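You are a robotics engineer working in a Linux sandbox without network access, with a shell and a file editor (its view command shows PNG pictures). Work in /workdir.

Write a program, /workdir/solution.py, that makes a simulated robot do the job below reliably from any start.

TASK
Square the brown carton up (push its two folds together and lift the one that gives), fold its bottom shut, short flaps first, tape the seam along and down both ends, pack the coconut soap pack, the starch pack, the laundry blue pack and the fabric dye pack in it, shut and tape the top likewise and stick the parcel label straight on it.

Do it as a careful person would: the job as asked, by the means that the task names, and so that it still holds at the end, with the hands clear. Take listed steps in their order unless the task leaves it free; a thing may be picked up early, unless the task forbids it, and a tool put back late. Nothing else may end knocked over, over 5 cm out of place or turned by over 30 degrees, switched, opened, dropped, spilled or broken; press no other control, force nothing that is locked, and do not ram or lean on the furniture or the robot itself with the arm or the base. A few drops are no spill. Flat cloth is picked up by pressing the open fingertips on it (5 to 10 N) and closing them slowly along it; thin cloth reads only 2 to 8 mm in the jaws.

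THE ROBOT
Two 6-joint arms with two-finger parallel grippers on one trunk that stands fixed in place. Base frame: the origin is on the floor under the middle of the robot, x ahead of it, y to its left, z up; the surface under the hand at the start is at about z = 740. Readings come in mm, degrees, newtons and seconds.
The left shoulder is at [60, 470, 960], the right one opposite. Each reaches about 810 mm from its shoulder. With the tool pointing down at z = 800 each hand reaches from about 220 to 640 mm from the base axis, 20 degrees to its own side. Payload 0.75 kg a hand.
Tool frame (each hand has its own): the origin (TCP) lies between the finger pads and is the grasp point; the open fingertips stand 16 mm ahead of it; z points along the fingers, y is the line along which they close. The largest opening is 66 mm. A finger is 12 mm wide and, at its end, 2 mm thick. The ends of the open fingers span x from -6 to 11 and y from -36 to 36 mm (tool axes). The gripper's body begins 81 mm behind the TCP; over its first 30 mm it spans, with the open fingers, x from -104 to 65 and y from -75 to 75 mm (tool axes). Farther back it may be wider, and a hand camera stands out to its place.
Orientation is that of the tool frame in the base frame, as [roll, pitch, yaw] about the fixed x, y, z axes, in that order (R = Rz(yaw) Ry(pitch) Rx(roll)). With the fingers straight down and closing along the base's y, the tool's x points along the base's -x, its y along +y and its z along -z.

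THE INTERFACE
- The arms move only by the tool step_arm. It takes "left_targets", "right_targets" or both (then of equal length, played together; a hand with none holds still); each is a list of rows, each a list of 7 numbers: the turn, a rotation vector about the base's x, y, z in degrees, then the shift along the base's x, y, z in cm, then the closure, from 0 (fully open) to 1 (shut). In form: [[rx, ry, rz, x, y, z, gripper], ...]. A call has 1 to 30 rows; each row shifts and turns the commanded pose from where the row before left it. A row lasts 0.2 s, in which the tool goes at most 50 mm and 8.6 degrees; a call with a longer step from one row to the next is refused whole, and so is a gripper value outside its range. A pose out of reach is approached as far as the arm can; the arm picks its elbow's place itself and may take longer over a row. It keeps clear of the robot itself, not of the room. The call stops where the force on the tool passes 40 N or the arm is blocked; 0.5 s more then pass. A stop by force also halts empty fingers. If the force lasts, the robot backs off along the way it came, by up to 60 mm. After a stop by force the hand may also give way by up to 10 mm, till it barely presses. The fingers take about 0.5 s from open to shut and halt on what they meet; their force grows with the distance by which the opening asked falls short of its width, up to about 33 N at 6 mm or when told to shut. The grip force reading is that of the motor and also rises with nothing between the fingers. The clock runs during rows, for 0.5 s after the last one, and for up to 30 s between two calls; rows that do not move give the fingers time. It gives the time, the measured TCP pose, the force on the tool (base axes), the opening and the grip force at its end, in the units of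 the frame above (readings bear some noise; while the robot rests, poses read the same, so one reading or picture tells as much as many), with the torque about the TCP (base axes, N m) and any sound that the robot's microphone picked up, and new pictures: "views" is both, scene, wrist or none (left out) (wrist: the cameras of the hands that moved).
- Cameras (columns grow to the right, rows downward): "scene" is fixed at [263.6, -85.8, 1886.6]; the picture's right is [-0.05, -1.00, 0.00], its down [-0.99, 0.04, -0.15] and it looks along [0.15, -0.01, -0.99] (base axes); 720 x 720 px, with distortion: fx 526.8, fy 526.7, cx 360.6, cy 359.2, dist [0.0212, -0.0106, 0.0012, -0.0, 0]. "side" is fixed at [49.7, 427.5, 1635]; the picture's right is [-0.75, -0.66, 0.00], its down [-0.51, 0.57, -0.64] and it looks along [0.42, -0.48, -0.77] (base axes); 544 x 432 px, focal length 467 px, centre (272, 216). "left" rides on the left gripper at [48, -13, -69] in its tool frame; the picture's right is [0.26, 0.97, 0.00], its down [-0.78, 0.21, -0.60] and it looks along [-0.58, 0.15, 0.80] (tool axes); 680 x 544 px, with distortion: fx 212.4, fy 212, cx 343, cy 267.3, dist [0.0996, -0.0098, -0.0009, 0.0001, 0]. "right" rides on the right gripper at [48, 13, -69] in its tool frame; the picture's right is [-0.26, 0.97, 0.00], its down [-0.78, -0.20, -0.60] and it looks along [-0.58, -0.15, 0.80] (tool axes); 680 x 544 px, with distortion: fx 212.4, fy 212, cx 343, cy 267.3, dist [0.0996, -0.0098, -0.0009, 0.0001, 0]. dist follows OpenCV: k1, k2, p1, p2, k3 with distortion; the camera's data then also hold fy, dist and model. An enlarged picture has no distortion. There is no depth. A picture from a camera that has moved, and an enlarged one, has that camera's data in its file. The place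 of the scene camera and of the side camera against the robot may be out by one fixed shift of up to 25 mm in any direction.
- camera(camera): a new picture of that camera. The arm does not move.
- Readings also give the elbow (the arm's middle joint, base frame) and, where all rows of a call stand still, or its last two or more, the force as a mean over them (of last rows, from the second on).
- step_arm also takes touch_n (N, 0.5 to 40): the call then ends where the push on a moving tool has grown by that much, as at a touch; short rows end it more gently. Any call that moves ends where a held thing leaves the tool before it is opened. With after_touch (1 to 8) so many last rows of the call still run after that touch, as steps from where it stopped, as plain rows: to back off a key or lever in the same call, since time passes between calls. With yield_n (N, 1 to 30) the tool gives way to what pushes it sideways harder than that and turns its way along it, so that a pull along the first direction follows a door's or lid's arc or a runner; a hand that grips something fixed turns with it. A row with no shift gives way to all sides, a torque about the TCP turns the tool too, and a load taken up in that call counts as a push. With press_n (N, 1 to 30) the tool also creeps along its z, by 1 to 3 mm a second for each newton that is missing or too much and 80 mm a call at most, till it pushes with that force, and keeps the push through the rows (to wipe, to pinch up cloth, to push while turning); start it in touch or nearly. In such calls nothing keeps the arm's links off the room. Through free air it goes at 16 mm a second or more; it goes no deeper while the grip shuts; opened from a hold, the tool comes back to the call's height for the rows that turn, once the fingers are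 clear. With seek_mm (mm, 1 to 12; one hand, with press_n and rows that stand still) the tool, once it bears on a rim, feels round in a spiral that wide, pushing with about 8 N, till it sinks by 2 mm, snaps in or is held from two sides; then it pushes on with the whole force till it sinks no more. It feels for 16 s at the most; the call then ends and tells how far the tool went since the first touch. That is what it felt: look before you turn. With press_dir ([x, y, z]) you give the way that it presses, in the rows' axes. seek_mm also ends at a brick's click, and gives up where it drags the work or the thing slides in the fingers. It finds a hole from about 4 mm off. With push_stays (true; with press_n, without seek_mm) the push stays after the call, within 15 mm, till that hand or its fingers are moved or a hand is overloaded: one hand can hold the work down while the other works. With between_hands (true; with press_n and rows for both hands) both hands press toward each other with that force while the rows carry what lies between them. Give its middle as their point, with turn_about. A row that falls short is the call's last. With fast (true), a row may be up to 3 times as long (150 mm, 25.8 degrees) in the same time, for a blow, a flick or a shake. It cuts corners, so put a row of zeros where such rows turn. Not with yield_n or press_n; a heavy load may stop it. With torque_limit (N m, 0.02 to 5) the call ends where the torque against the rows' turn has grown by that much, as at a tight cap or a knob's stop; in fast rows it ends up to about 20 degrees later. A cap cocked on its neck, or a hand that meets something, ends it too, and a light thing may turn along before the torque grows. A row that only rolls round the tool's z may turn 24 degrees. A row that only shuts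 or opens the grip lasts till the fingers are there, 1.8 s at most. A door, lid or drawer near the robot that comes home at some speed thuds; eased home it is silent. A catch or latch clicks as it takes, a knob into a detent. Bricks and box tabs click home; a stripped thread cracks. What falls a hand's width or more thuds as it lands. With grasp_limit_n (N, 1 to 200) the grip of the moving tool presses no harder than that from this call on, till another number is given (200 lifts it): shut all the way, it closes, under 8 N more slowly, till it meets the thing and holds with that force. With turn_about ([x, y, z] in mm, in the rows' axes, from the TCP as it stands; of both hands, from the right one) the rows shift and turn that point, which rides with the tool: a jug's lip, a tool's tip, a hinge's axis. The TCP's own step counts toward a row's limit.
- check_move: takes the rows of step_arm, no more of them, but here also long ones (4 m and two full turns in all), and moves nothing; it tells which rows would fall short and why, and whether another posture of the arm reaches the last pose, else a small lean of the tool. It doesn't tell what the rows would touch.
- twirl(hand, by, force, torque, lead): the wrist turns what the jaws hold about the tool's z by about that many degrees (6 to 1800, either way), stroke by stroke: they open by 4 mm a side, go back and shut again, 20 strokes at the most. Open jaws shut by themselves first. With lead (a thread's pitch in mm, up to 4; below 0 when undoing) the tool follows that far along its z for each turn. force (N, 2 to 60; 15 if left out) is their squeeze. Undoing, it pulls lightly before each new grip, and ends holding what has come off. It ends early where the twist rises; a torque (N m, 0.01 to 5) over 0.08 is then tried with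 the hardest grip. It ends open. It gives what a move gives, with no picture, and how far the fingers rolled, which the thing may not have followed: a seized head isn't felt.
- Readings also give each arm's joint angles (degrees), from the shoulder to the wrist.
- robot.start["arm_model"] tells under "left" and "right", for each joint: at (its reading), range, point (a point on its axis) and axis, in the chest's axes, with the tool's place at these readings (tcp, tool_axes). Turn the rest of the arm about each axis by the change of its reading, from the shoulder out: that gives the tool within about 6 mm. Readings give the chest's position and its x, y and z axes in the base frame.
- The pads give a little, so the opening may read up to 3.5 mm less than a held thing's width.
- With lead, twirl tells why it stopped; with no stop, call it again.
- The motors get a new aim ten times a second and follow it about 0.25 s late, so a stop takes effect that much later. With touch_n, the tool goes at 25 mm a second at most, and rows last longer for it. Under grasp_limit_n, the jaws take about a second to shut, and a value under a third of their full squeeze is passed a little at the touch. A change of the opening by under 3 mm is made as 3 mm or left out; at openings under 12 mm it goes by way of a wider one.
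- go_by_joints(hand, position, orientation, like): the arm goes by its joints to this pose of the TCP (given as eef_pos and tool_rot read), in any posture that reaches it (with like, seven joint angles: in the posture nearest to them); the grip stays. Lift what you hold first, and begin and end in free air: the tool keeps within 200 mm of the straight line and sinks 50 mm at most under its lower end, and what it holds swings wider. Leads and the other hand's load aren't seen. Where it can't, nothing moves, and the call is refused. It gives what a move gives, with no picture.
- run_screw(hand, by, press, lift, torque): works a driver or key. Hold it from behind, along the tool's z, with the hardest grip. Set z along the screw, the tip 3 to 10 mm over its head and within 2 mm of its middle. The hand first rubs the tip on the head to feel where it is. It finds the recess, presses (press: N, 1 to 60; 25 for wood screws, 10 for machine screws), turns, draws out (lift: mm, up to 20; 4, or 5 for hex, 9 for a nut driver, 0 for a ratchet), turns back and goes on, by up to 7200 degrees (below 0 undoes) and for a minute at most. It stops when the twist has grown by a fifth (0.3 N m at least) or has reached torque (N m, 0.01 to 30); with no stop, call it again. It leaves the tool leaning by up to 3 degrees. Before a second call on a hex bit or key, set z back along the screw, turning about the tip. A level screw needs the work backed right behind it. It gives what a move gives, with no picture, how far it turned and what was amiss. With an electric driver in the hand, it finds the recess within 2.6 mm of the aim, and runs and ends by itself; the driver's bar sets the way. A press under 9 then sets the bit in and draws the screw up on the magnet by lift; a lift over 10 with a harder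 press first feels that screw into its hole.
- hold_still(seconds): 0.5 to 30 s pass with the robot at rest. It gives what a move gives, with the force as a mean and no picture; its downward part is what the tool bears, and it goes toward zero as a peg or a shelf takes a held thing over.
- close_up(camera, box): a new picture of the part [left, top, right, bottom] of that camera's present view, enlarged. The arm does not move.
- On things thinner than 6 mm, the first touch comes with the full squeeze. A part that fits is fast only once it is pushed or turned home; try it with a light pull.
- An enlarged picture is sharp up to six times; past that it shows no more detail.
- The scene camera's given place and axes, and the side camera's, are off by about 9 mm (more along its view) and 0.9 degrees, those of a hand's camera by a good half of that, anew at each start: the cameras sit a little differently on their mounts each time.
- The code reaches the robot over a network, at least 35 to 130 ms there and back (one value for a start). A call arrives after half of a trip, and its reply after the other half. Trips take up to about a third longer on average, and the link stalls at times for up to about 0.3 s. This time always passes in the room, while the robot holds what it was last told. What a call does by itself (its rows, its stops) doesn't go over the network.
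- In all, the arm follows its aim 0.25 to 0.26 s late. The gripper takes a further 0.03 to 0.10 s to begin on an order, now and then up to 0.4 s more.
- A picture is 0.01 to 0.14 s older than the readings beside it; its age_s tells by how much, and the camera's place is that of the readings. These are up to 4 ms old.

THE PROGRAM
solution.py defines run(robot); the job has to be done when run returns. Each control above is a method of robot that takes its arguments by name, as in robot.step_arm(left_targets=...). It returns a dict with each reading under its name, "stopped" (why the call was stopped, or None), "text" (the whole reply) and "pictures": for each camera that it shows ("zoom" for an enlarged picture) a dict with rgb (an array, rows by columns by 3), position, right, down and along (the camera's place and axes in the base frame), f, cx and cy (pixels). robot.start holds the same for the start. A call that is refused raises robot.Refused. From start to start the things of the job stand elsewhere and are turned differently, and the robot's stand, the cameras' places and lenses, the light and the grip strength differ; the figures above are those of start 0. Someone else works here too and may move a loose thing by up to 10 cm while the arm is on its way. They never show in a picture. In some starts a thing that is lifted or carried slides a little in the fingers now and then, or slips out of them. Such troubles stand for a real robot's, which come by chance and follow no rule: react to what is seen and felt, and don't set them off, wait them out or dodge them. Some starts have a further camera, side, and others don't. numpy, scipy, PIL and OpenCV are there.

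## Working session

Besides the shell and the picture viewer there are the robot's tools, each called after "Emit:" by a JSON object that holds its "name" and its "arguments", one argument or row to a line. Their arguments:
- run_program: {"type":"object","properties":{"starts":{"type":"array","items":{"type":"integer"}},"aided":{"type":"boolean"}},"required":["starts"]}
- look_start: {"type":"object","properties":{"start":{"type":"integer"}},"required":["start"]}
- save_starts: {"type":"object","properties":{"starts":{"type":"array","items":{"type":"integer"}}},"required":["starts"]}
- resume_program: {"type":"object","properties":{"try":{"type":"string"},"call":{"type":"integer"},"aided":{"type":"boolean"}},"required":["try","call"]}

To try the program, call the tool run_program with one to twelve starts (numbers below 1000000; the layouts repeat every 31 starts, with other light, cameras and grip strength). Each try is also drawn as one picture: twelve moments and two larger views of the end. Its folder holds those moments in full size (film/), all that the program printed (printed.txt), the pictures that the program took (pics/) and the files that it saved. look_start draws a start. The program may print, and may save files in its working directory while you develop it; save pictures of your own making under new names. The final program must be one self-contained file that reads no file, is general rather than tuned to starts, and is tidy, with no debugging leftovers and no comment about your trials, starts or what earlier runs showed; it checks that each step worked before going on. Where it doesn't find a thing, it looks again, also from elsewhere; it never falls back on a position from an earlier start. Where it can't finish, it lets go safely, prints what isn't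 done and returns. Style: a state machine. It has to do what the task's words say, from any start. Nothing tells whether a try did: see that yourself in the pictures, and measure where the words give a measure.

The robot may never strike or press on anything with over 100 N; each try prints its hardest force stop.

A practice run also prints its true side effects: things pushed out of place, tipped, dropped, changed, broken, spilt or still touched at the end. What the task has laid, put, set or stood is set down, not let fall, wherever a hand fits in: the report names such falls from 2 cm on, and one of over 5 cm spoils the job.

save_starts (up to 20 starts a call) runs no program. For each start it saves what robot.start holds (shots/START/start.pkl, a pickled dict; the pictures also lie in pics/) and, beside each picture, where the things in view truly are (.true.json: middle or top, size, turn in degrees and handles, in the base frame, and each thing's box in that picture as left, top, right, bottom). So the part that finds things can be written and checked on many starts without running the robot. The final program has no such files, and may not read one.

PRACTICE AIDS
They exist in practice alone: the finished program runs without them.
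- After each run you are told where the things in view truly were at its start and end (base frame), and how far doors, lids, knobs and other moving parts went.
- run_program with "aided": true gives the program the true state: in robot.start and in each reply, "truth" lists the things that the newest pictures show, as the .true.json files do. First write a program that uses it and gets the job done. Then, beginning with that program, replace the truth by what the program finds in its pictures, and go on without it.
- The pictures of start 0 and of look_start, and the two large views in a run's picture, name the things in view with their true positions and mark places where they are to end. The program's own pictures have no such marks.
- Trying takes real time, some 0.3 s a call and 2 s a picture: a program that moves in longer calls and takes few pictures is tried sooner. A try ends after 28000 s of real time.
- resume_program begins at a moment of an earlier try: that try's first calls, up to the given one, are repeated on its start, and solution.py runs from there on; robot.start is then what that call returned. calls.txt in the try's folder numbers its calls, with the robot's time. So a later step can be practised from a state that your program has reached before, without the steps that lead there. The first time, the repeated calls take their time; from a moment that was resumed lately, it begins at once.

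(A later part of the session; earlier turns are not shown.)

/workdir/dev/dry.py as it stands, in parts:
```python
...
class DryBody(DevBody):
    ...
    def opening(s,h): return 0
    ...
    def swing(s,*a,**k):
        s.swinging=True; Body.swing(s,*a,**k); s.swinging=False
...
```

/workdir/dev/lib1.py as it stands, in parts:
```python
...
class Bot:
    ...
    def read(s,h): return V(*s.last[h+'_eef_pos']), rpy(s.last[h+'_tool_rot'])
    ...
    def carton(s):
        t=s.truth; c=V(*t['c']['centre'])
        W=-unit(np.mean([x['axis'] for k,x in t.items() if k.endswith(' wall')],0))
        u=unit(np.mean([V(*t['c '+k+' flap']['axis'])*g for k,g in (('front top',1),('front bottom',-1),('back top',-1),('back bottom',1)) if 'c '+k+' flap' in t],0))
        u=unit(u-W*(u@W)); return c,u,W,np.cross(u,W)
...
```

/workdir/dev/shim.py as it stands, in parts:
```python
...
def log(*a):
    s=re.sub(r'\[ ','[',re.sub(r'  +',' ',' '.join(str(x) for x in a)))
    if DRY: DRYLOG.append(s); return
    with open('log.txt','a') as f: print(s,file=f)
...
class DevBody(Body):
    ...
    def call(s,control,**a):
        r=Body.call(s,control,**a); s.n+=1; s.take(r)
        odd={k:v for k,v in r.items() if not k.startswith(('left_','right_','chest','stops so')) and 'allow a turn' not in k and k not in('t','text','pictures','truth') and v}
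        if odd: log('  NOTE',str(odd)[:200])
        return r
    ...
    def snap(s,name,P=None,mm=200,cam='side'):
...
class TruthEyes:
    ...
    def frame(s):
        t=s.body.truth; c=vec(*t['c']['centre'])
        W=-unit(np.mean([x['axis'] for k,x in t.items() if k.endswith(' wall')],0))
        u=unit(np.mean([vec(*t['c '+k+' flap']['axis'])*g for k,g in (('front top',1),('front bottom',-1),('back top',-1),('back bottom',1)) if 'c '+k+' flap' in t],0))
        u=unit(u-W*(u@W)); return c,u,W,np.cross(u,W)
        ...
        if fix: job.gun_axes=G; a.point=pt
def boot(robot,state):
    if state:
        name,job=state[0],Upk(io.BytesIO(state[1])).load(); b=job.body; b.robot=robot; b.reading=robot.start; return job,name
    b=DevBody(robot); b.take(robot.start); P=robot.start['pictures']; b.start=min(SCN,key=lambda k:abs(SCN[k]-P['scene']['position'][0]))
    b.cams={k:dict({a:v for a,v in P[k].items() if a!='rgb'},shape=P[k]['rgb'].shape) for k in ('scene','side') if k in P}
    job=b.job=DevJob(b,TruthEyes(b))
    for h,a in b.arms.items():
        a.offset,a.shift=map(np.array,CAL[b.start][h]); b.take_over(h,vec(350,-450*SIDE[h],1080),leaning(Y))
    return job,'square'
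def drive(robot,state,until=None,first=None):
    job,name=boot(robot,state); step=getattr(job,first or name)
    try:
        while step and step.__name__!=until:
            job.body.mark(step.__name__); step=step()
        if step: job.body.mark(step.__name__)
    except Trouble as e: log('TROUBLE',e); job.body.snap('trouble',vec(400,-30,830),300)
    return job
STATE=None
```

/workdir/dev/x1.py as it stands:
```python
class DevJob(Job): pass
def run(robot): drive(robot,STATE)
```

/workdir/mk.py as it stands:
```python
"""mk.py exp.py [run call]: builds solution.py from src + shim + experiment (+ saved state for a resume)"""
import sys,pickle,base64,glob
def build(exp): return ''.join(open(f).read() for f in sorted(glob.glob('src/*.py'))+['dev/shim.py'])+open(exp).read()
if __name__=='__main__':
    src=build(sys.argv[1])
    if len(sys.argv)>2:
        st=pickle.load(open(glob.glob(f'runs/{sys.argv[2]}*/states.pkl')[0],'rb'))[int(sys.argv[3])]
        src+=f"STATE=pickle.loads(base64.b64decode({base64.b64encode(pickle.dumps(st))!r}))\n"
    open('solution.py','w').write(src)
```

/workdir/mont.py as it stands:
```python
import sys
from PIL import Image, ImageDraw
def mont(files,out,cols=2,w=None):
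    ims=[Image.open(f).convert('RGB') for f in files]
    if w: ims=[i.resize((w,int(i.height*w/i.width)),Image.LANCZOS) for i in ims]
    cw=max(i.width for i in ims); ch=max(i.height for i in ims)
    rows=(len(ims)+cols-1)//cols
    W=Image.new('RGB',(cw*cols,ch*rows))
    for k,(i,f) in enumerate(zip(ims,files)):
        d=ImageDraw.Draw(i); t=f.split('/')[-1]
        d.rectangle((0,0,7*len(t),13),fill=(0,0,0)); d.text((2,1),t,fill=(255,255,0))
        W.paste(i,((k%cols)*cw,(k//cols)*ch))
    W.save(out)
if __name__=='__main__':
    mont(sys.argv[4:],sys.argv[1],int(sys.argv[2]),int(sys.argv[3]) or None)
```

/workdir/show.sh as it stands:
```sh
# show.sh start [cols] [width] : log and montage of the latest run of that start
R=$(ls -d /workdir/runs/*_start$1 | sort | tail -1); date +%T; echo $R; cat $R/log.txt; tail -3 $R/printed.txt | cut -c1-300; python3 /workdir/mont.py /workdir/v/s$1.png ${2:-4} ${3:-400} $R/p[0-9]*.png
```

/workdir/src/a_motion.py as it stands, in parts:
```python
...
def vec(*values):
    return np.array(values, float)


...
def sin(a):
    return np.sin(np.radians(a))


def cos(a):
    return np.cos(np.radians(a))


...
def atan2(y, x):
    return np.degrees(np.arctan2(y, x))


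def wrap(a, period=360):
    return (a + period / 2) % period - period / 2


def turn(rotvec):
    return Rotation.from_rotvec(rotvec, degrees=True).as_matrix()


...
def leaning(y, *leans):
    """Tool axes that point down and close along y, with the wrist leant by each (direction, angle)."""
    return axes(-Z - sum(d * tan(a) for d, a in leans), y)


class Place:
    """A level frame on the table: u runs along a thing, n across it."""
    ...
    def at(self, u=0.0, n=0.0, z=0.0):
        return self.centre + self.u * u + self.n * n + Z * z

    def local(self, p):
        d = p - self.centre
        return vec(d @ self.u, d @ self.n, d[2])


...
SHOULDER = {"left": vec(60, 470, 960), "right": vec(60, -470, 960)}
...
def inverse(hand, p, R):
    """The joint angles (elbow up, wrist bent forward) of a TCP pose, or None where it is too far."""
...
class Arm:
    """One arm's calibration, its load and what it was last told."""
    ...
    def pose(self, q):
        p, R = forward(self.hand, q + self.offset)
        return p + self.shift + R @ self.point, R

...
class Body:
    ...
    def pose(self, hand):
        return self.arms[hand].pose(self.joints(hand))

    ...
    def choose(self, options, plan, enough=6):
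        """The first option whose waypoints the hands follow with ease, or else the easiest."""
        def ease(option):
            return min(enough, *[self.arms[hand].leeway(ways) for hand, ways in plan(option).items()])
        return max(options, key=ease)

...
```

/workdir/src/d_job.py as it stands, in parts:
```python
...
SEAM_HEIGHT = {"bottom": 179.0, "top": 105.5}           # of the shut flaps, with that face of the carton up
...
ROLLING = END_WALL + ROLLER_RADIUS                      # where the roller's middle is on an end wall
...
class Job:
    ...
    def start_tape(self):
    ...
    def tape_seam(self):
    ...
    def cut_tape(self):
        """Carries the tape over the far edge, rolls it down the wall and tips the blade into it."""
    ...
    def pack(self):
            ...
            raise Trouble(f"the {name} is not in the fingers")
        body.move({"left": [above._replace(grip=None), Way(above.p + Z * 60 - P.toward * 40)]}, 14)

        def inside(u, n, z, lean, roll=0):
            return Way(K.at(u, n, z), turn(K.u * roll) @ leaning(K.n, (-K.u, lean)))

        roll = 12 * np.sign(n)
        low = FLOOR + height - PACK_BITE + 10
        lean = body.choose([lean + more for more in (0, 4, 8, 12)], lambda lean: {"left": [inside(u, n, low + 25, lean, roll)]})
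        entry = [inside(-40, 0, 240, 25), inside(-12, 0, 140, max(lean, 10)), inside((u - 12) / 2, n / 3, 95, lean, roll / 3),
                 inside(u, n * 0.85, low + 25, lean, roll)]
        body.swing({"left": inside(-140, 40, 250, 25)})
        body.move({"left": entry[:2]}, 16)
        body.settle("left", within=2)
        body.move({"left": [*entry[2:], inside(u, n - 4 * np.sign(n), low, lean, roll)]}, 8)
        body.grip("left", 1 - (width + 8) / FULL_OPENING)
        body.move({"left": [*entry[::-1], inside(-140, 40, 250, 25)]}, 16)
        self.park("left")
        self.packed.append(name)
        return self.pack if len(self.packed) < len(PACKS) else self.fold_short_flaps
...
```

```bash
cd /workdir && cat > /tmp/t.py <<'E'
import sys; sys.path.insert(0,'.')
import mk
exec(mk.build('dev/x1.py'))
a=Arm('left')
for K in (Place(390,-55,-38),Place(390,-30,-38)):
 for n in (-35,35):
  for lean in (-6,0,6,12):
    R=turn(K.u*12*np.sign(n))@leaning(K.n,(-K.u,lean)); p=K.at(-48,n,60)
    print(K.centre[1],n,lean,np.linalg.norm(p-R[:,2]*216-SHOULDER['left']).round(),inverse('left',p-R[:,2]*16,R))
E
python3 /tmp/t.py
```

```text
-55.0 -35 -6 595.0 [57.8 63.1 33.1 13.3 85.6 17.9]
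-55.0 -35 0 574.0 [58.6 55.1 48.7 11.8 72.3 17.3]
-55.0 -35 6 553.0 [59.4 49.6 59.6 10.2 61.1 17.9]
-55.0 -35 12 532.0 [60.4 45.5 68.4  8.1 50.7 19.3]
-55.0 35 -6 602.0 [59.5 67.3 24.8 -8.9 97.9 21.7]
-55.0 35 0 581.0 [ 60.4  57.4  44.2 -11.2  83.2  24.2]
-55.0 35 6 560.0 [ 61.2  51.4  56.1 -14.1  72.1  26.9]
-55.0 35 12 539.0 [ 62.1  46.9  65.6 -17.8  62.3  30.4]
-30.0 -35 -6 574.0 [56.5 55.2 48.6 13.5 78.4 14.8]
-30.0 -35 0 553.0 [57.2 49.5 59.6 12.3 67.3 14.8]
-30.0 -35 6 532.0 [58.  44.9 68.6 10.9 57.  15.5]
-30.0 -35 12 511.0 [59.  41.3 76.4  9.1 47.1 16.9]
-30.0 35 -6 580.0 [58.3 57.2 44.7 -9.1 88.  22. ]
-30.0 35 0 560.0 [ 59.1  51.1  56.4 -11.5  77.1  24.1]
-30.0 35 6 539.0 [ 60.   46.4  65.9 -14.5  67.2  26.9]
-30.0 35 12 517.0 [ 60.8  42.5  74.  -18.4  58.1  30.6]
```

```bash
cd /workdir && python3 - <<'E'
s=open('src/d_job.py').read()
a=s.index("        lean = body.choose([lean + more"); b=s.index("        body.swing({\"left\": inside(-140, 40, 250, 25)})")
s=s[:a]+"""
        def placing(lean):
            return {"left": [inside(-40, 0, 240, 25), inside(-12, 0, 140, max(lean, 10)),
                             inside((u - 12) / 2, n / 3, 95, lean, roll / 3), inside(u, n * 0.85, low + 25, lean, roll)]}

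        lean = body.choose([lean + more for more in (0, 4, 8, 12)], placing)
        entry = placing(lean)["left"]
"""+s[b:]
open('src/d_job.py','w').write(s)
E
python3 dev/dry.py dev/x1.py "USE=(0,15);TURN=0;TWIST=7" | grep "^[0-9]\|pack"; python3 mk.py dev/x1.py
```

```text
return_gunB reach 530(15) marg 2(0) q5 15(0) low 84(0) box -2(15) ('right', array([ 73.,   0., 149.]), 'fabric dye pack')
packT reach 598(15) marg 4(0) q5 14(15) low 71(0) box -1(0) ('left', array([-42., -24.,  69.]), 'laundry blue pack')
return_gunT reach 504(15) marg 2(0) q5 15(0) low 84(0) box -2(0) ('right', array([ 73.,  -0., 149.]), 'fabric dye pack')
```

Emit:
{"name": "run_program", "arguments": {
  "starts": [15,0],
  "aided": true
}}

```text
start 15: the program ran to its end; ended at 188 s after 82 calls; force stops 0; side effects: tape gun is still touched; carton back bottom is still touched; picture: runs/041_start15/film.png
truly, at the start (base frame, mm): brown carton middle [446.0, -10.0, 742.0], turned -90.0 degrees; coconut soap pack middle [427.0, 347.0, 762.0], turned -34.0 degrees; brown carton inside top [401.0, -10.0, 818.0], turned -90.0 degrees; starch pack middle [377.0, 274.0, 761.0], turned -34.0 degrees; laundry blue pack middle [533.0, 274.0, 759.0], turned -34.0 degrees; fabric dye pack middle [483.0, 202.0, 758.0], turned -34.0 degrees; parcel label middle [420.0, -522.0, 815.0], turned -90.0 degrees; brown carton back bottom flap middle [357.0, -160.0, 751.0], turned to 0.0 degrees (shut 90.0, open 0.0); brown carton back wall middle [446.0, -160.0, 751.0], turned to 178.0 degrees (shut 90.0, open 0.0); brown carton front bottom flap middle [357.0, -10.0, 742.0], turned to 0.0 degrees (shut 90.0, open 0.0); brown carton left bottom flap middle [361.0,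 25.0, 748.0], turned to 0.0 degrees (shut 90.0, open 0.0); goods tray middle [455.0, 274.0, 745.0], turned -124.0 degrees; brown carton left wall middle [446.0, 25.0, 748.0], turned to 2.0 degrees (shut 90.0, open 0.0); brown carton back top flap middle [535.0, -160.0, 751.0], turned to 0.0 degrees (shut 90.0, open 0.0); brown carton front top flap middle [535.0, -10.0, 742.0], turned to 0.0 degrees (shut 90.0, open 0.0); brown carton left top flap middle [531.0, 25.0, 748.0], turned to 0.0 degrees (shut 90.0, open 0.0)
truly, at the end (base frame, mm): brown carton middle [326.0, -101.0, 866.0], turned -38.0 degrees; coconut soap pack middle [427.0, 347.0, 762.0], turned -34.0 degrees; brown carton inside top [373.0, -40.0, 911.0], turned -38.0 degrees; starch pack middle [377.0, 274.0, 761.0], turned -34.0 degrees; laundry blue pack middle [533.0, 274.0, 759.0], turned -34.0 degrees; fabric dye pack middle [483.0, 202.0, 758.0], turned -34.0 degrees; parcel label middle [420.0, -522.0, 815.0], turned -90.0 degrees; brown carton back bottom flap middle [396.0, -9.0, 917.0], turned to 90.6 degrees (shut 90.0, open 0.0); blue tape gun middle [256.0, 46.0, 1015.0], turned -38.0 degrees; brown carton left bottom flap middle [314.0, 6.0, 910.0], turned to 94.8 degrees (shut 90.0, open 0.0); brown carton back wall middle [419.0, 21.0, 866.0], turned to 90.0 degrees (shut 90.0, open 0.0); brown carton front bottom flap middle [349.0, -70.0, 917.0], turned to 90.6 degrees (shut 90.0, open 0.0); brown carton left wall middle [284.0, 29.0, 866.0], turned to 90.0 degrees (shut 90.0, open 0.0); brown carton right bottom flap middle [431.0, -85.0, 910.0], turned to 94.5 degrees (shut 90.0, open 0.0); brown carton back top flap middle [420.0, 23.0, 778.0], turned to -2.0 degrees (shut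 90.0, open 0.0); brown carton left top flap middle [284.0, 29.0, 781.0], turned to -0.0 degrees (shut 90.0, open 0.0)
truly, parts that move: brown carton back bottom flap turns from 90 (shut) to 0 (open) degrees: 0 at the start, -7.3 to 90.7 on the way, 90.6 at the end; brown carton back wall turns from 90 (shut) to 0 (open) degrees: 178 at the start, 45 to 178 on the way, 90 at the end; brown carton front bottom flap turns from 90 (shut) to 0 (open) degrees: 0 at the start, -1.5 to 90.7 on the way, 90.6 at the end; brown carton left bottom flap turns from 90 (shut) to 0 (open) degrees: 0 at the start, 0 to 147.9 on the way, 94.8 at the end; brown carton left wall turns from 90 (shut) to 0 (open) degrees: 2 at the start, 2 to 135 on the way, 90 at the end; brown carton back top flap turns from 90 (shut) to 0 (open) degrees: 0 at the start, -2 to 0.8 on the way, -2 at the end; brown carton front top flap turns from 90 (shut) to 0 (open) degrees: 0 at the start, 0 to 3.3 on the way, 2.5 at the end; brown carton left top flap turns from 90 (shut) to 0 (open) degrees: 0 at the start, 0 to 0 on the way, -0 at the end

start 0: the program ran to its end; ended at 139 s after 57 calls; force stops 0; side effects: tape gun is still touched; picture: runs/041_start0/film.png
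truly, at the start (base frame, mm): brown carton middle [407.0, -59.0, 742.0], turned -99.0 degrees; coconut soap pack middle [347.0, 238.0, 762.0], turned 37.0 degrees; brown carton inside top [363.0, -53.0, 818.0], turned -99.0 degrees; starch pack middle [400.0, 168.0, 761.0], turned 37.0 degrees; laundry blue pack middle [449.0, 315.0, 759.0], turned 37.0 degrees; fabric dye pack middle [502.0, 245.0, 758.0], turned 37.0 degrees; parcel label middle [483.0, -575.0, 815.0], turned -115.0 degrees; goods tray middle [425.0, 241.0, 745.0], turned -53.0 degrees; brown carton back bottom flap middle [296.0, -194.0, 751.0], turned to 0.0 degrees (shut 90.0, open 0.0); brown carton back wall middle [384.0, -208.0, 751.0], turned to 178.0 degrees (shut 90.0, open 0.0); brown carton front bottom flap middle [319.0, -46.0, 742.0], turned to 0.0 degrees (shut 90.0, open 0.0); brown carton left bottom flap middle [328.0, -12.0, 748.0], turned to 0.0 degrees (shut 90.0, open 0.0); brown carton left wall middle [412.0, -25.0, 748.0], turned to 2.0 degrees (shut 90.0, open 0.0); brown carton back top flap middle [472.0, -221.0, 751.0], turned to 0.0 degrees (shut 90.0, open 0.0); brown carton front top flap middle [495.0, -73.0, 742.0], turned to 0.0 degrees (shut 90.0, open 0.0); brown carton left top flap middle [496.0, -38.0, 748.0], turned to 0.0 degrees (shut 90.0, open 0.0)
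truly, at the end (base frame, mm): brown carton middle [339.0, -123.0, 866.0], turned -36.0 degrees; coconut soap pack middle [347.0, 238.0, 762.0], turned 37.0 degrees; brown carton inside top [385.0, -61.0, 911.0], turned -36.0 degrees; starch pack middle [400.0, 168.0, 761.0], turned 37.0 degrees; laundry blue pack middle [449.0, 315.0, 759.0], turned 37.0 degrees; fabric dye pack middle [502.0, 245.0, 758.0], turned 37.0 degrees; parcel label middle [483.0, -575.0, 815.0], turned -115.0 degrees; blue tape gun middle [469.0, -412.0, 769.0], turned -1.0 degrees; label feeder middle [506.0, -586.0, 777.0], turned -115.0 degrees; brown carton right top flap middle [474.0, -126.0, 782.0], turned to -0.0 degrees (shut 90.0, open 0.0); brown carton front top flap middle [340.0, -123.0, 778.0], turned to 0.9 degrees (shut 90.0, open 0.0); brown carton right wall middle [474.0, -126.0, 866.0], turned to 90.8 degrees (shut 90.0, open 0.0); carton leaflet middle [775.0, -510.0, 873.0], turned -101.0 degrees; brown carton right bottom flap middle [443.0, -104.0, 915.0], turned to 87.7 degrees (shut 90.0, open 0.0); orange t-shirt middle [404.0, 584.0, 776.0], its own corners (two of the hem, then the upper outer ends) [[325.0, 580.0, 745.0], [397.0, 588.0, 745.0], [453.0, 486.0, 745.0], [349.0, 661.0, 745.0]], the middle of its top edge [488.0, 561.0, 749.0], 20% lying open; white wash basket middle [401.0, 575.0, 780.0], turned -90.0 degrees
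truly, parts that move: brown carton back bottom flap turns from 90 (shut) to 0 (open) degrees: 0 at the start, -7.6 to 90.4 on the way, 51.9 at the end; brown carton back wall turns from 90 (shut) to 0 (open) degrees: 178 at the start, 45 to 178 on the way, 89.2 at the end; brown carton front bottom flap turns from 90 (shut) to 0 (open) degrees: 0 at the start, -1.5 to 90.4 on the way, 51.6 at the end; brown carton left bottom flap turns from 90 (shut) to 0 (open) degrees: 0 at the start, 0 to 145.1 on the way, 87.8 at the end; brown carton left wall turns from 90 (shut) to 0 (open) degrees: 2 at the start, 2 to 135 on the way, 90.8 at the end; brown carton back top flap turns from 90 (shut) to 0 (open) degrees: 0 at the start, -1.3 to 0.8 on the way, 0.2 at the end; brown carton front top flap turns from 90 (shut) to 0 (open) degrees: 0 at the start, 0 to 2.6 on the way, 0.9 at the end; brown carton left top flap turns from 90 (shut) to 0 (open) degrees: 0 at the start, 0 to 0 on the way, -0 at the end
```

```bash
cd /workdir; tail -22 runs/041_start15/log.txt; echo; tail -12 runs/041_start0/log.txt; python3 mont.py v/a.png 2 600 runs/041_start15/p*trouble.png runs/041_start0/p*trouble.png
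```

```text
#62 l p[382 -54 927] e[-4 -6 4] F[-3 4 29] g33
== start_tape @62 t148
 T bB90 bW90 fB90 lB91 lW90 rB91 rW90 ([337, -110, 866], -36.0, 90)
 inhand 39.1 side 0.0 grip [52.2 -1.2 -10.4] pt [148.4 31.8 107.2] was [152.2 33. 95.6]
#65 r p[498 -132 859] e[-1 -2 2] F[2 0 2] g22
 NOTE {'heard': 'rip, rip'}
#67 r p[479 -113 904] e[-5 6 -5] F[6 -2 -12] g22
== tape_seam @67 t160
 NOTE {'heard': 'rip, rip'}
#68 r p[438 -85 930] e[6 -3 -1] F[10 7 12] g22
#69 l p[377 30 944] e[1 -1 0] F[-10 7 0] g0
#70 l p[376 30 923] e[0 -1 1] F[-2 4 30] g0
 NOTE {'heard': 'rip, rip, rip'}
#71 r p[305 15 929] e[7 -1 -2] F[0 -11 6] g22
== cut_tape @71 t175
 NOTE {'heard': 'rip'}
#72 r p[269 39 898] e[-3 3 1] F[2 -19 -6] g22
 NOTE {'heard': 'rip'}
#73 r p[284 31 860] e[3 2 1] F[-6 4 1] g23
#74 r p[285 30 859] e[5 1 0] F[-6 21 -6] g23
TROUBLE the tape was not cut
 T bB91 bW90 fB91 lB95 lW90 rB94 ([326, -101, 866], -38.0, 90)

#39 l p[355 20 870] e[4 -1 4] F[2 -2 6] g0 r p[466 -76 868] e[-3 5 2] F[-1 1 7] g0
#41 l p[362 11 1000] e[0 -1 -1] F[1 -1 -6] g0 r p[461 -72 1000] e[2 0 -1] F[-4 -2 -6] g0
== fold_long_flaps @42 t102
 T rB84 rW87 ([332, -110, 866], -42.0, 90)
#45 l p[471 14 974] e[-1 0 0] F[0 -1 5] g0 r p[301 -122 972] e[1 2 -1] F[2 2 5] g0
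#48 l p[402 -40 923] e[2 0 4] F[-1 2 30] g0 r p[370 -75 920] e[-1 -4 1] F[-1 -4 18] g0
#50 l p[418 -38 1008] e[0 -2 1] F[-9 14 -5] g0 r p[353 -75 1013] e[0 -1 6] F[1 0 -6] g0
== fetch_gun @51 t125
 T fB52 rB88 rW91 ([339, -123, 866], -36.0, 90)
#54 r p[433 -428 746] e[-1 -3 2] F[3 1 4] g66
TROUBLE the tape gun's handle is not in the fingers
 T rB88 rW91 ([339, -123, 866], -36.0, 90)
```

View /workdir/v/a.png

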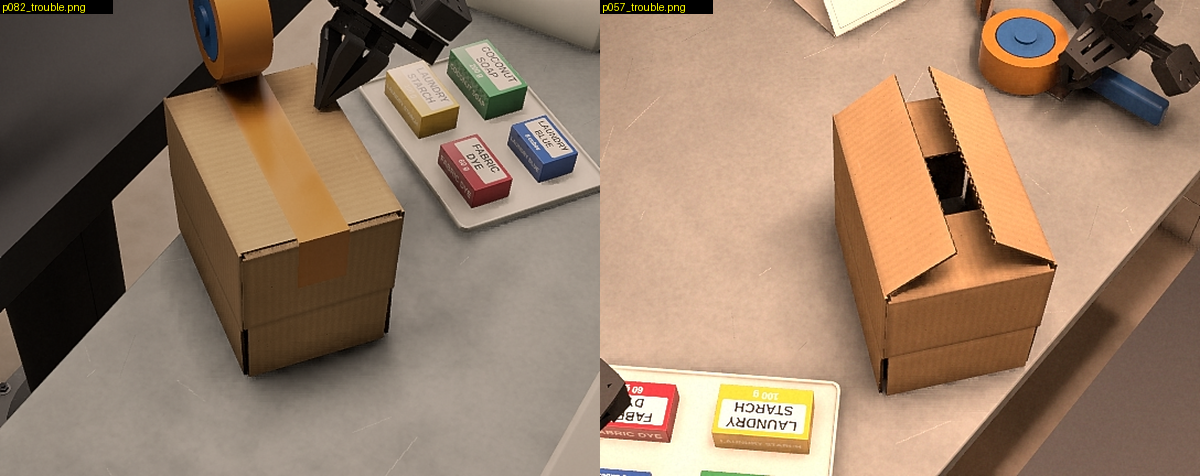

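```bash
cd /workdir && tail -5 runs/041_start0/calls.txt | cut -c1-400; echo; tail -11 runs/041_start15/calls.txt | cut -c1-260; head -20 runs/041_start0/log.txt | cut -c1-150; ls runs/041_start0 runs/041_start0/film
```

```text
53 130.5 s step_arm
54 132.7 s step_arm
55 133.5 s step_arm
56 139.2 s step_arm
57 139.3 s close_up

72 178.4 s step_arm
73 181.6 s step_arm
74 182.5 s step_arm
75 183.3 s step_arm
76 184.0 s step_arm
77 184.8 s step_arm
78 185.5 s step_arm
79 186.3 s step_arm
80 187.0 s step_arm
81 187.8 s step_arm
82 187.8 s close_up
== square @2 t3
 T bW178 ([407, -59, 742], -99.0, 0)
#5 l p[423 57 746] e[-3 -1 -2] F[-9 7 4] g0 r p[363 -325 748] e[-2 0 -1] F[4 1 5] g13
#6 l p[426 54 741] e[1 -4 5] F[-11 11 12] g0 r p[363 -326 743] e[-2 -1 5] F[-8 -8 29] g12
#7 l p[426 55 741] e[0 -1 0] F[-2 2 -5] g0 r p[366 -318 748] e[0 -1 -1] F[-8 -3 5] g13
#8 l p[426 53 743] e[0 -2 1] F[-1 1 -6] g0 r p[366 -317 748] e[0 -1 -3] F[-8 -4 3] g13
#9 l p[426 53 744] e[1 -3 3] F[1 0 -5] g0 r p[368 -317 750] e[1 0 -2] F[-8 -4 4] g13
#10 l p[435 54 744] e[12 12 2] F[-11 23 11] g0 r p[372 -308 749] e[1 -18 -4] F[-12 -26 12] g13
#11 r p[370 -303 768] e[-1 -18 -7] F[-5 -23 -8] g13
#12 l p[434 55 744] e[10 8 2] F[13 -4 -4] g0 r p[374 -282 831] e[1 -5 -1] F[-2 -5 -6] g13
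#13 l p[429 55 742] e[5 5 0] F[8 -2 -5] g0 r p[384 -225 880] e[3 -4 1] F[-9 -9 3] g13
#14 l p[427 65 794] e[1 2 -5] F[11 -7 -8] g0 r p[397 -140 895] e[3 2 6] F[-8 -6 5] g13
#15 l p[426 12 797] e[9 7 -2] F[-8 15 4] g0 r p[386 -201 896] e[2 0 7] F[8 2 6] g13
#16 l p[442 143 959] e[3 -1 -1] F[1 -1 -7] g0 r p[392 -165 890] e[3 6 8] F[-7 -4 9] g13
#17 r p[404 -106 847] e[5 3 8] F[-8 -10 10] g13
#19 r p[379 -231 888] e[-1 0 -1] F[10 6 -3] g13
#20 r p[366 -331 958] e[2 0 0] F[0 1 -6] g13
== stand_up @21 t53
 T bW91 rW89 ([411, -95, 742], -99.0, 0)
#24 l p[323 -85 894] e[1 -1 0] F[-2 12 5] g50
runs/041_start0:
calls.txt
film
film.png
log.txt
p003_flat.png
p022_tube.png
p031_standing.png
p043_standing.png
p052_gun.png
p057_trouble.png
pics
printed.txt
solution.py
states.pkl

runs/041_start0/film:
00_0s.png
01_12s.png
02_26s.png
03_39s.png
04_53s.png
05_68s.png
06_75s.png
07_88s.png
08_102s.png
09_114s.png
10_131s.png
11_139s.png
```

View /workdir/runs/041_start15/film.png

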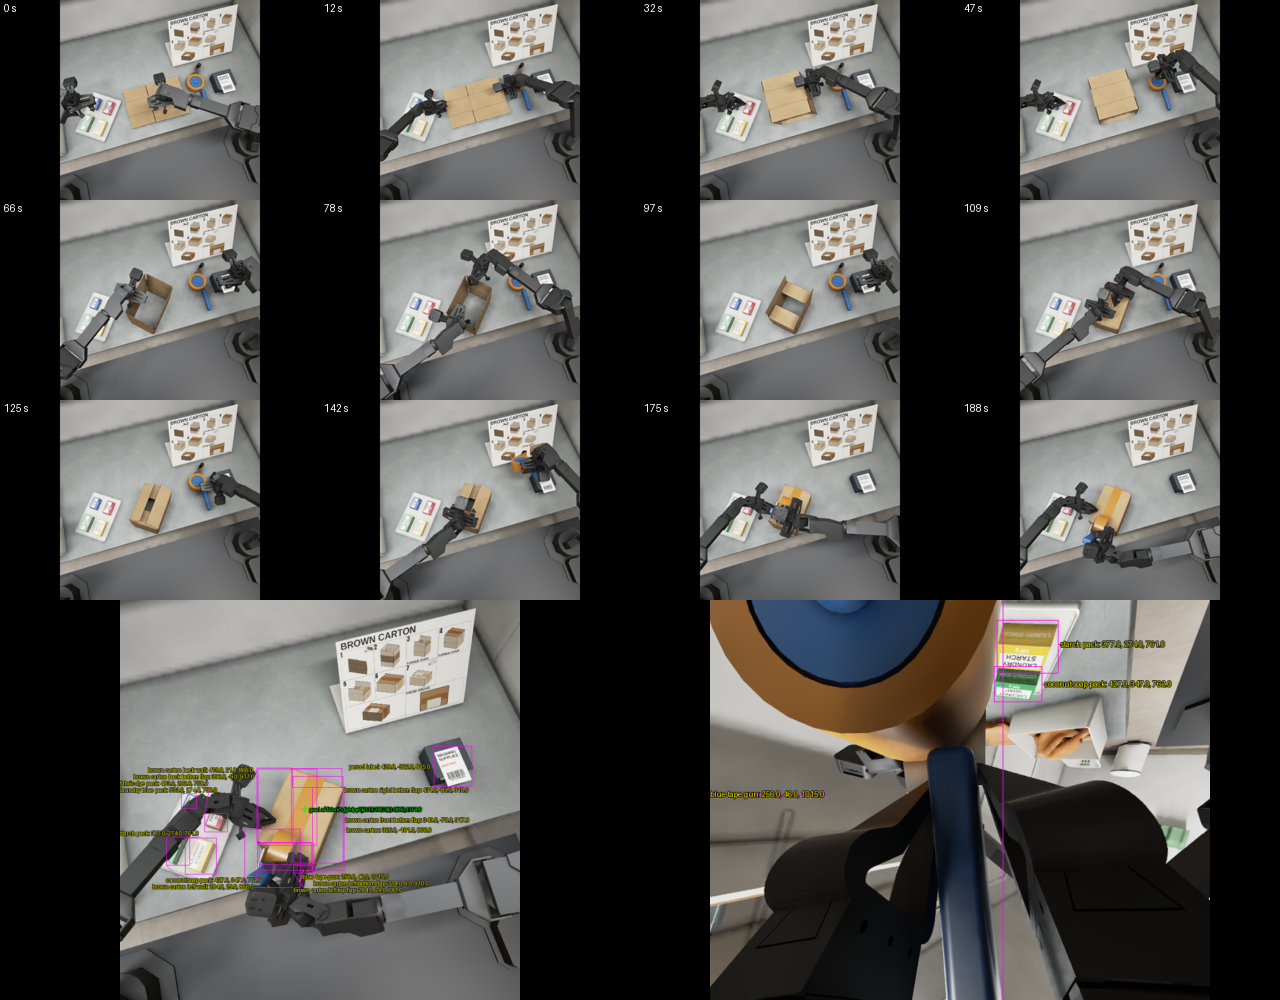

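```bash
cd /workdir && python3 - <<'E'
s=open('dev/shim.py').read()
s=s.replace("def boot(robot,state):","""def gunlog(job,tag=''):
    b=job.body; b.call('close_up',camera='scene',box=[200,200,520,520]) ; t=b.truth; c,u,w,n=job.eyes.frame(); O=c+n*76.75; K=Place(*O[:2],wrap(atan2(u[1],u[0])+45,180)-45); g=t['gun']
    H,C=K.local(vec(*g['handles'][0])),K.local(vec(*g['centre'])); d=C-H; T=atan2(d[0],-d[2])-10.5
    r=H+vec(235*sin(T)-33*cos(T),d[1]*2.5,-235*cos(T)-33*sin(T)); r[2]-=SEAM_HEIGHT[job.face]
    A=job.carton.local(b.pose('right')[0]); A[2]-=SEAM_HEIGHT[job.face]; gx=b.pose('right')[1]@job.gun_axes[:,0]
    log('  G',tag,'true',r.round(),round(T),'arm',A.round(),round(atan2(gx@job.carton.u,-gx[2])),'K',job.carton.local(K.centre)[:2].round(),round(K.heading-job.carton.heading),'g',b.opening('right'))
def boot(robot,state):""")
open('dev/shim.py','w').write(s)
E
cat > dev/x2.py <<'E'
class DevJob(Job):
    def go(s):
        b=s.body; mv=b.move
        def move(ways,*a,**k):
            for w in (ways['right'] if 'right' in ways and isinstance(ways['right'],list) else []):
                b.quiet=True; mv({'right':w},*a,**k); b.quiet=False; gunlog(s)
            if not isinstance(ways.get('right'),list):
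                mv(ways,*a,**k); gunlog(s,'L' if 'left' in ways else '')
        b.move=move
        try: s.start_tape(); s.tape_seam(); s.cut_tape()
        finally:
            del b.move; b.snap('far',s.carton.at(-110,0,150),110,'scene'); b.snap('l',cam='left')
def run(robot): drive(robot,STATE,first='go')
E
python3 mk.py dev/x2.py 041_start15 62
```

```text
(no output)
```

Emit:
{"name": "resume_program", "arguments": {
  "try": "041_start15",
  "call": 62,
  "aided": true
}}

```text
start 15: the program ran to its end; ended at 201 s after 54 calls; force stops 0; side effects: tape gun is still touched; picture: runs/042_start15/film.png
truly, at the start (base frame, mm): brown carton middle [446.0, -10.0, 742.0], turned -90.0 degrees; coconut soap pack middle [427.0, 347.0, 762.0], turned -34.0 degrees; brown carton inside top [401.0, -10.0, 818.0], turned -90.0 degrees; starch pack middle [377.0, 274.0, 761.0], turned -34.0 degrees; laundry blue pack middle [533.0, 274.0, 759.0], turned -34.0 degrees; fabric dye pack middle [483.0, 202.0, 758.0], turned -34.0 degrees; parcel label middle [420.0, -522.0, 815.0], turned -90.0 degrees; brown carton back bottom flap middle [357.0, -160.0, 751.0], turned to 0.0 degrees (shut 90.0, open 0.0); brown carton back wall middle [446.0, -160.0, 751.0], turned to 178.0 degrees (shut 90.0, open 0.0); brown carton front bottom flap middle [357.0, -10.0, 742.0], turned to 0.0 degrees (shut 90.0, open 0.0); brown carton left bottom flap middle [361.0, 25.0, 748.0], turned to 0.0 degrees (shut 90.0, open 0.0); goods tray middle [455.0, 274.0, 745.0], turned -124.0 degrees; brown carton left wall middle [446.0, 25.0, 748.0], turned to 2.0 degrees (shut 90.0, open 0.0); brown carton back top flap middle [535.0, -160.0, 751.0],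 turned to 0.0 degrees (shut 90.0, open 0.0); brown carton front top flap middle [535.0, -10.0, 742.0], turned to 0.0 degrees (shut 90.0, open 0.0); brown carton left top flap middle [531.0, 25.0, 748.0], turned to 0.0 degrees (shut 90.0, open 0.0)
truly, at the end (base frame, mm): brown carton middle [338.0, -109.0, 866.0], turned -35.0 degrees; coconut soap pack middle [427.0, 347.0, 762.0], turned -34.0 degrees; brown carton inside top [382.0, -46.0, 911.0], turned -35.0 degrees; starch pack middle [377.0, 274.0, 761.0], turned -34.0 degrees; laundry blue pack middle [533.0, 274.0, 759.0], turned -34.0 degrees; fabric dye pack middle [483.0, 202.0, 758.0], turned -34.0 degrees; parcel label middle [420.0, -522.0, 815.0], turned -90.0 degrees; blue tape gun middle [298.0, 15.0, 1113.0], turned -13.0 degrees; brown carton left bottom flap middle [322.0, -3.0, 911.0], turned to 93.8 degrees (shut 90.0, open 0.0); brown carton back bottom flap middle [404.0, -14.0, 917.0], turned to 90.6 degrees (shut 90.0, open 0.0); brown carton front bottom flap middle [360.0, -77.0, 917.0], turned to 90.6 degrees (shut 90.0, open 0.0); brown carton left wall middle [291.0, 19.0, 866.0], turned to 90.0 degrees (shut 90.0, open 0.0); brown carton right bottom flap middle [442.0, -89.0, 911.0], turned to 93.7 degrees (shut 90.0, open 0.0); brown carton back wall middle [426.0, 17.0, 866.0], turned to 90.0 degrees (shut 90.0, open 0.0); brown carton right wall middle [473.0, -110.0, 866.0], turned to 90.0 degrees (shut 90.0, open 0.0); brown carton left top flap middle [291.0, 19.0, 782.0], turned to -0.0 degrees (shut 90.0, open 0.0)
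truly, parts that move: brown carton back bottom flap turns from 90 (shut) to 0 (open) degrees: 0 at the start, -7.3 to 90.7 on the way, 90.6 at the end; brown carton back wall turns from 90 (shut) to 0 (open) degrees: 178 at the start, 45 to 178 on the way, 90 at the end; brown carton front bottom flap turns from 90 (shut) to 0 (open) degrees: 0 at the start, -1.5 to 90.7 on the way, 90.6 at the end; brown carton left bottom flap turns from 90 (shut) to 0 (open) degrees: 0 at the start, 0 to 147.9 on the way, 93.8 at the end; brown carton left wall turns from 90 (shut) to 0 (open) degrees: 2 at the start, 2 to 135 on the way, 90 at the end; brown carton back top flap turns from 90 (shut) to 0 (open) degrees: 0 at the start, -1.8 to 0.8 on the way, -0.1 at the end; brown carton front top flap turns from 90 (shut) to 0 (open) degrees: 0 at the start, 0 to 3.3 on the way, 2.3 at the end; brown carton left top flap turns from 90 (shut) to 0 (open) degrees: 0 at the start, 0 to 0 on the way, -0 at the end
```

```bash
cd /workdir && sh show.sh 15 3 400
```

```text
20:09:56
/workdir/runs/042_start15
== go @62 t148
 T bB90 bW90 fB90 lB91 lW90 rB91 rW90 ([337, -110, 866], -36.0, 90)
 inhand 39.1 side 0.0 grip [52.2 -1.2 -10.4] pt [148.4 31.8 107.2] was [152.2 33. 95.6]
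 G true [150. -2. -17.] -8 arm [152. -2. -18.] -8 K [1. -2.] 0 g 21.7
 G true [140. 0. -59.] -8 arm [143. -0. -59.] -8 K [1. -2.] 0 g 21.7
 G true [126. 4. -63.] -6 arm [122. 3. -61.] -8 K [1. -2.] 0 g 22.0
 NOTE {'heard': 'rip, rip'}
 G true [123. 7. -14.] -6 arm [117. 2. -11.] -8 K [1. -2.] 0 g 22.3
 G true [130. 4. 19.] 1 arm [128. -1. 20.] 0 K [1. -2.] 0 g 21.7
 G true [105. 2. 19.] 8 arm [105. -1. 21.] 8 K [1. -2.] 0 g 21.7
 NOTE {'heard': 'rip'}
 G true [104. 0. 11.] 10 arm [105. 0. 13.] 10 K [1. -2.] 0 g 21.7
 NOTE {'heard': 'rip'}
 G true [70. 1. 11.] 11 arm [70. -0. 12.] 11 K [1. -2.] 0 g 21.7
#84 l p[377 31 944] e[1 0 0] F[-10 7 0] g0
 G L true [69. -1. 11.] 11 arm [68. -1. 13.] 11 K [0. -1.] 0 g 21.7
#86 l p[376 31 923] e[0 0 1] F[-5 6 28] g0
 G L true [68. -0. 11.] 11 arm [68. -1. 12.] 11 K [0. -3.] 0 g 21.7
 NOTE {'heard': 'rip, rip, rip'}
#88 r p[306 12 931] e[7 -4 0] F[-2 -11 3] g22
 G true [-95. 3. 11.] 11 arm [-96. 1. 12.] 11 K [0. -3.] 0 g 21.7
 G true [-129. 4. 21.] 20 arm [-132. 0. 21.] 19 K [1. -4.] 0 g 21.7
 G true [-138. 2. 5.] 44 arm [-140. -0. 5.] 44 K [1. -4.] 0 g 21.7
 G true [-137. 3. -17.] 54 arm [-138. 0. -17.] 55 K [1. -4.] 0 g 21.7
 NOTE {'heard': 'rip'}
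 G true [-126. 5. -32.] 52 arm [-120. 1. -24.] 56 K [1. -4.] 0 g 22.3
 NOTE {'heard': 'rip'}
 G true [-127. 5. -62.] 51 arm [-120. 3. -54.] 55 K [1. -4.] 0 g 22.3
#100 r p[289 26 859] e[8 -3 0] F[-6 22 -7] g23
 G true [-126. 4. -67.] 44 arm [-118. 2. -60.] 48 K [1. -4.] 0 g 22.6
 NOTE {'heard': 'snap'}
 G true [-126. 5. -67.] 41 arm [-117. 1. -60.] 46 K [1. -4.] 0 g 22.6
 G true [-160. 5. -53.] 46 arm [-154. -0. -48.] 50 K [1. -4.] 0 g 22.3
 G true [-168. 8. -2.] 27 arm [-163. 1. 1.] 30 K [1. -4.] 0 g 22.3
 G true [-145. 8. 50.] 4 arm [-143. 1. 50.] 5 K [1. -4.] 0 g 22.0
#110 l p[377 30 951] e[1 -1 -1] F[-1 0 -6] g0
 G L true [-147. 6. 49.] 3 arm [-143. -0. 50.] 5 K [1. -1.] 1 g 22.0
#112 l p[360 77 1012] e[-1 -2 0] F[9 -8 0] g0
 G L true [-145. 4. 49.] 4 arm [-142. -0. 50.] 5 K [1. -1.] 1 g 22.0
 T bB91 bW90 fB91 lB94 lW90 ([338, -109, 866], -35.0, 90)
 T bB91 bW90 fB91 lB94 lW90 ([338, -109, 866], -35.0, 90)
```

```bash
cd /workdir && cat > dev/x2.py <<'E'
class DevJob(Job):
    def go(s):
        b=s.body; mv=b.move; b.quiet=True
        def move(ways,*a,**k):
            mv(ways,*a,**k); gunlog(s,'L' if 'left' in ways else '')
        b.move=move
        try: s.start_tape(); b.quiet=True; s.tape_seam(); s.cut_tape()
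        except Trouble as e:
            log(e); r=s.roller; b.move({'right':r(-ROLLING-30,-58,32)},6); b.snap('far',s.carton.at(-110,0,150),110,'scene')
            b.move({'right':[r(-ROLLING-50,-30,20),r(-ROLLING-60,0,-5)]},8)
        finally:
            del b.move; b.snap('far',s.carton.at(-110,0,150),110,'scene'); b.snap('far',s.carton.at(-110,0,150),110)
def run(robot): drive(robot,STATE,first='go')
E
python3 mk.py dev/x2.py 041_start15 62
```

```text
(no output)
```

Emit:
{"name": "resume_program", "arguments": {
  "try": "041_start15",
  "call": 62,
  "aided": true
}}

```text
start 15: the program ran to its end; ended at 194 s after 42 calls; force stops 0; side effects: tape gun is still touched; carton back bottom is still touched; picture: runs/043_start15/film.png
truly, at the start (base frame, mm): brown carton middle [446.0, -10.0, 742.0], turned -90.0 degrees; coconut soap pack middle [427.0, 347.0, 762.0], turned -34.0 degrees; brown carton inside top [401.0, -10.0, 818.0], turned -90.0 degrees; starch pack middle [377.0, 274.0, 761.0], turned -34.0 degrees; laundry blue pack middle [533.0, 274.0, 759.0], turned -34.0 degrees; fabric dye pack middle [483.0, 202.0, 758.0], turned -34.0 degrees; parcel label middle [420.0, -522.0, 815.0], turned -90.0 degrees; brown carton back bottom flap middle [357.0, -160.0, 751.0], turned to 0.0 degrees (shut 90.0, open 0.0); brown carton back wall middle [446.0, -160.0, 751.0], turned to 178.0 degrees (shut 90.0, open 0.0); brown carton front bottom flap middle [357.0, -10.0, 742.0], turned to 0.0 degrees (shut 90.0, open 0.0); brown carton left bottom flap middle [361.0, 25.0, 748.0], turned to 0.0 degrees (shut 90.0, open 0.0); goods tray middle [455.0, 274.0, 745.0], turned -124.0 degrees; brown carton left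 wall middle [446.0, 25.0, 748.0], turned to 2.0 degrees (shut 90.0, open 0.0); brown carton back top flap middle [535.0, -160.0, 751.0], turned to 0.0 degrees (shut 90.0, open 0.0); brown carton front top flap middle [535.0, -10.0, 742.0], turned to 0.0 degrees (shut 90.0, open 0.0); brown carton left top flap middle [531.0, 25.0, 748.0], turned to 0.0 degrees (shut 90.0, open 0.0)
truly, at the end (base frame, mm): brown carton middle [335.0, -112.0, 866.0], turned -36.0 degrees; coconut soap pack middle [427.0, 347.0, 762.0], turned -34.0 degrees; brown carton inside top [380.0, -50.0, 911.0], turned -36.0 degrees; starch pack middle [377.0, 274.0, 761.0], turned -34.0 degrees; laundry blue pack middle [533.0, 274.0, 759.0], turned -34.0 degrees; fabric dye pack middle [483.0, 202.0, 758.0], turned -34.0 degrees; parcel label middle [420.0, -522.0, 815.0], turned -90.0 degrees; brown carton back bottom flap middle [402.0, -18.0, 917.0], turned to 90.6 degrees (shut 90.0, open 0.0); blue tape gun middle [283.0, 27.0, 1050.0], turned 142.0 degrees; brown carton left bottom flap middle [320.0, -6.0, 910.0], turned to 93.9 degrees (shut 90.0, open 0.0); brown carton back wall middle [424.0, 13.0, 866.0], turned to 90.0 degrees (shut 90.0, open 0.0); brown carton left wall middle [289.0, 16.0, 866.0], turned to 90.0 degrees (shut 90.0, open 0.0); brown carton front bottom flap middle [357.0, -81.0, 917.0], turned to 90.6 degrees (shut 90.0, open 0.0); brown carton right bottom flap middle [439.0, -93.0, 911.0], turned to 93.7 degrees (shut 90.0, open 0.0); brown carton back top flap middle [425.0, 14.0, 778.0], turned to -2.3 degrees (shut 90.0, open 0.0); brown carton left top flap middle [289.0, 16.0, 781.0], turned to -0.0 degrees (shut 90.0, open 0.0)
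truly, parts that move: brown carton back bottom flap turns from 90 (shut) to 0 (open) degrees: 0 at the start, 0 to 90.7 on the way, 90.6 at the end; brown carton back wall turns from 90 (shut) to 0 (open) degrees: 178 at the start, 89.9 to 178 on the way, 90 at the end; brown carton front bottom flap turns from 90 (shut) to 0 (open) degrees: 0 at the start, 0 to 90.7 on the way, 90.6 at the end; brown carton left bottom flap turns from 90 (shut) to 0 (open) degrees: 0 at the start, 0 to 95.5 on the way, 93.9 at the end; brown carton left wall turns from 90 (shut) to 0 (open) degrees: 2 at the start, 2 to 90.1 on the way, 90 at the end; brown carton back top flap turns from 90 (shut) to 0 (open) degrees: 0 at the start, -2.3 to 0 on the way, -2.3 at the end; brown carton front top flap turns from 90 (shut) to 0 (open) degrees: 0 at the start, 0 to 2.8 on the way, 2.6 at the end; brown carton left top flap turns from 90 (shut) to 0 (open) degrees: 0 at the start, 0 to 0 on the way, -0 at the end
```

```bash
cd /workdir && sh show.sh 15 3 400
```

```text
20:13:49
/workdir/runs/043_start15
== go @62 t148
 T bB90 bW90 fB90 lB91 lW90 rB91 rW90 ([337, -110, 866], -36.0, 90)
 inhand 39.1 side 0.0 grip [52.2 -1.2 -10.4] pt [148.4 31.8 107.2] was [152.2 33. 95.6]
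#65 r p[498 -132 859] e[-1 -2 2] F[2 0 3] g22
 G true [143. 0. -60.] -8 arm [144. -2. -60.] -8 K [1. -2.] 0 g 21.7
 NOTE {'heard': 'rip, rip'}
#68 r p[479 -112 905] e[-5 7 -4] F[6 -3 -12] g22
 G true [125. 7. -18.] -5 arm [118. 3. -14.] -8 K [1. -2.] 0 g 22.3
 NOTE {'heard': 'rip, rip'}
 G true [66. 3. 11.] 11 arm [68. 2. 12.] 11 K [1. -2.] 0 g 21.7
 G L true [64. 0. 11.] 10 arm [65. 1. 12.] 11 K [0. -3.] 0 g 21.7
 G L true [64. -1. 11.] 11 arm [64. 0. 12.] 11 K [-0. -4.] 0 g 21.7
 NOTE {'heard': 'rip, rip, rip'}
 G true [-97. 5. 11.] 11 arm [-98. 4. 11.] 11 K [-0. -4.] 0 g 21.7
 G true [-139. 4. -22.] 54 arm [-141. 1. -21.] 55 K [0. -5.] 0 g 21.7
 NOTE {'heard': 'rip'}
 G true [-126. 8. -65.] 53 arm [-122. 5. -59.] 56 K [0. -5.] 0 g 22.3
 G true [-126. 7. -69.] 45 arm [-121. 4. -63.] 49 K [0. -5.] 0 g 22.3
 G true [-126. 7. -69.] 43 arm [-121. 3. -64.] 46 K [0. -5.] 0 g 22.3
 G true [-127. 7. -65.] 40 arm [-121. 3. -60.] 43 K [0. -5.] 0 g 22.3
 G true [-129. 8. -62.] 37 arm [-122. 4. -57.] 40 K [0. -5.] 0 g 22.3
 G true [-132. 8. -61.] 33 arm [-126. 5. -56.] 37 K [0. -5.] 0 g 22.3
 G true [-135. 5. -61.] 30 arm [-127. 5. -56.] 34 K [0. -5.] 0 g 22.3
 G true [-137. 6. -58.] 27 arm [-129. 5. -54.] 30 K [0. -5.] 0 g 22.3
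 G true [-141. 4. -56.] 24 arm [-132. 5. -54.] 27 K [0. -5.] 0 g 22.3
the tape was not cut
 G true [-166. 4. -60.] 28 arm [-159. 1. -56.] 32 K [0. -5.] 0 g 22.3
 T bB91 bW90 fB91 lB94 lW90 rB94 ([335, -112, 866], -36.0, 90)
 G true [-187. 7. -5.] -6 arm [-185. 1. -3.] -5 K [0. -5.] 0 g 22.0
 T bB91 bW90 fB91 lB94 lW90 rB94 ([335, -112, 866], -36.0, 90)
 T bB91 bW90 fB91 lB94 lW90 rB94 ([335, -112, 866], -36.0, 90)
```

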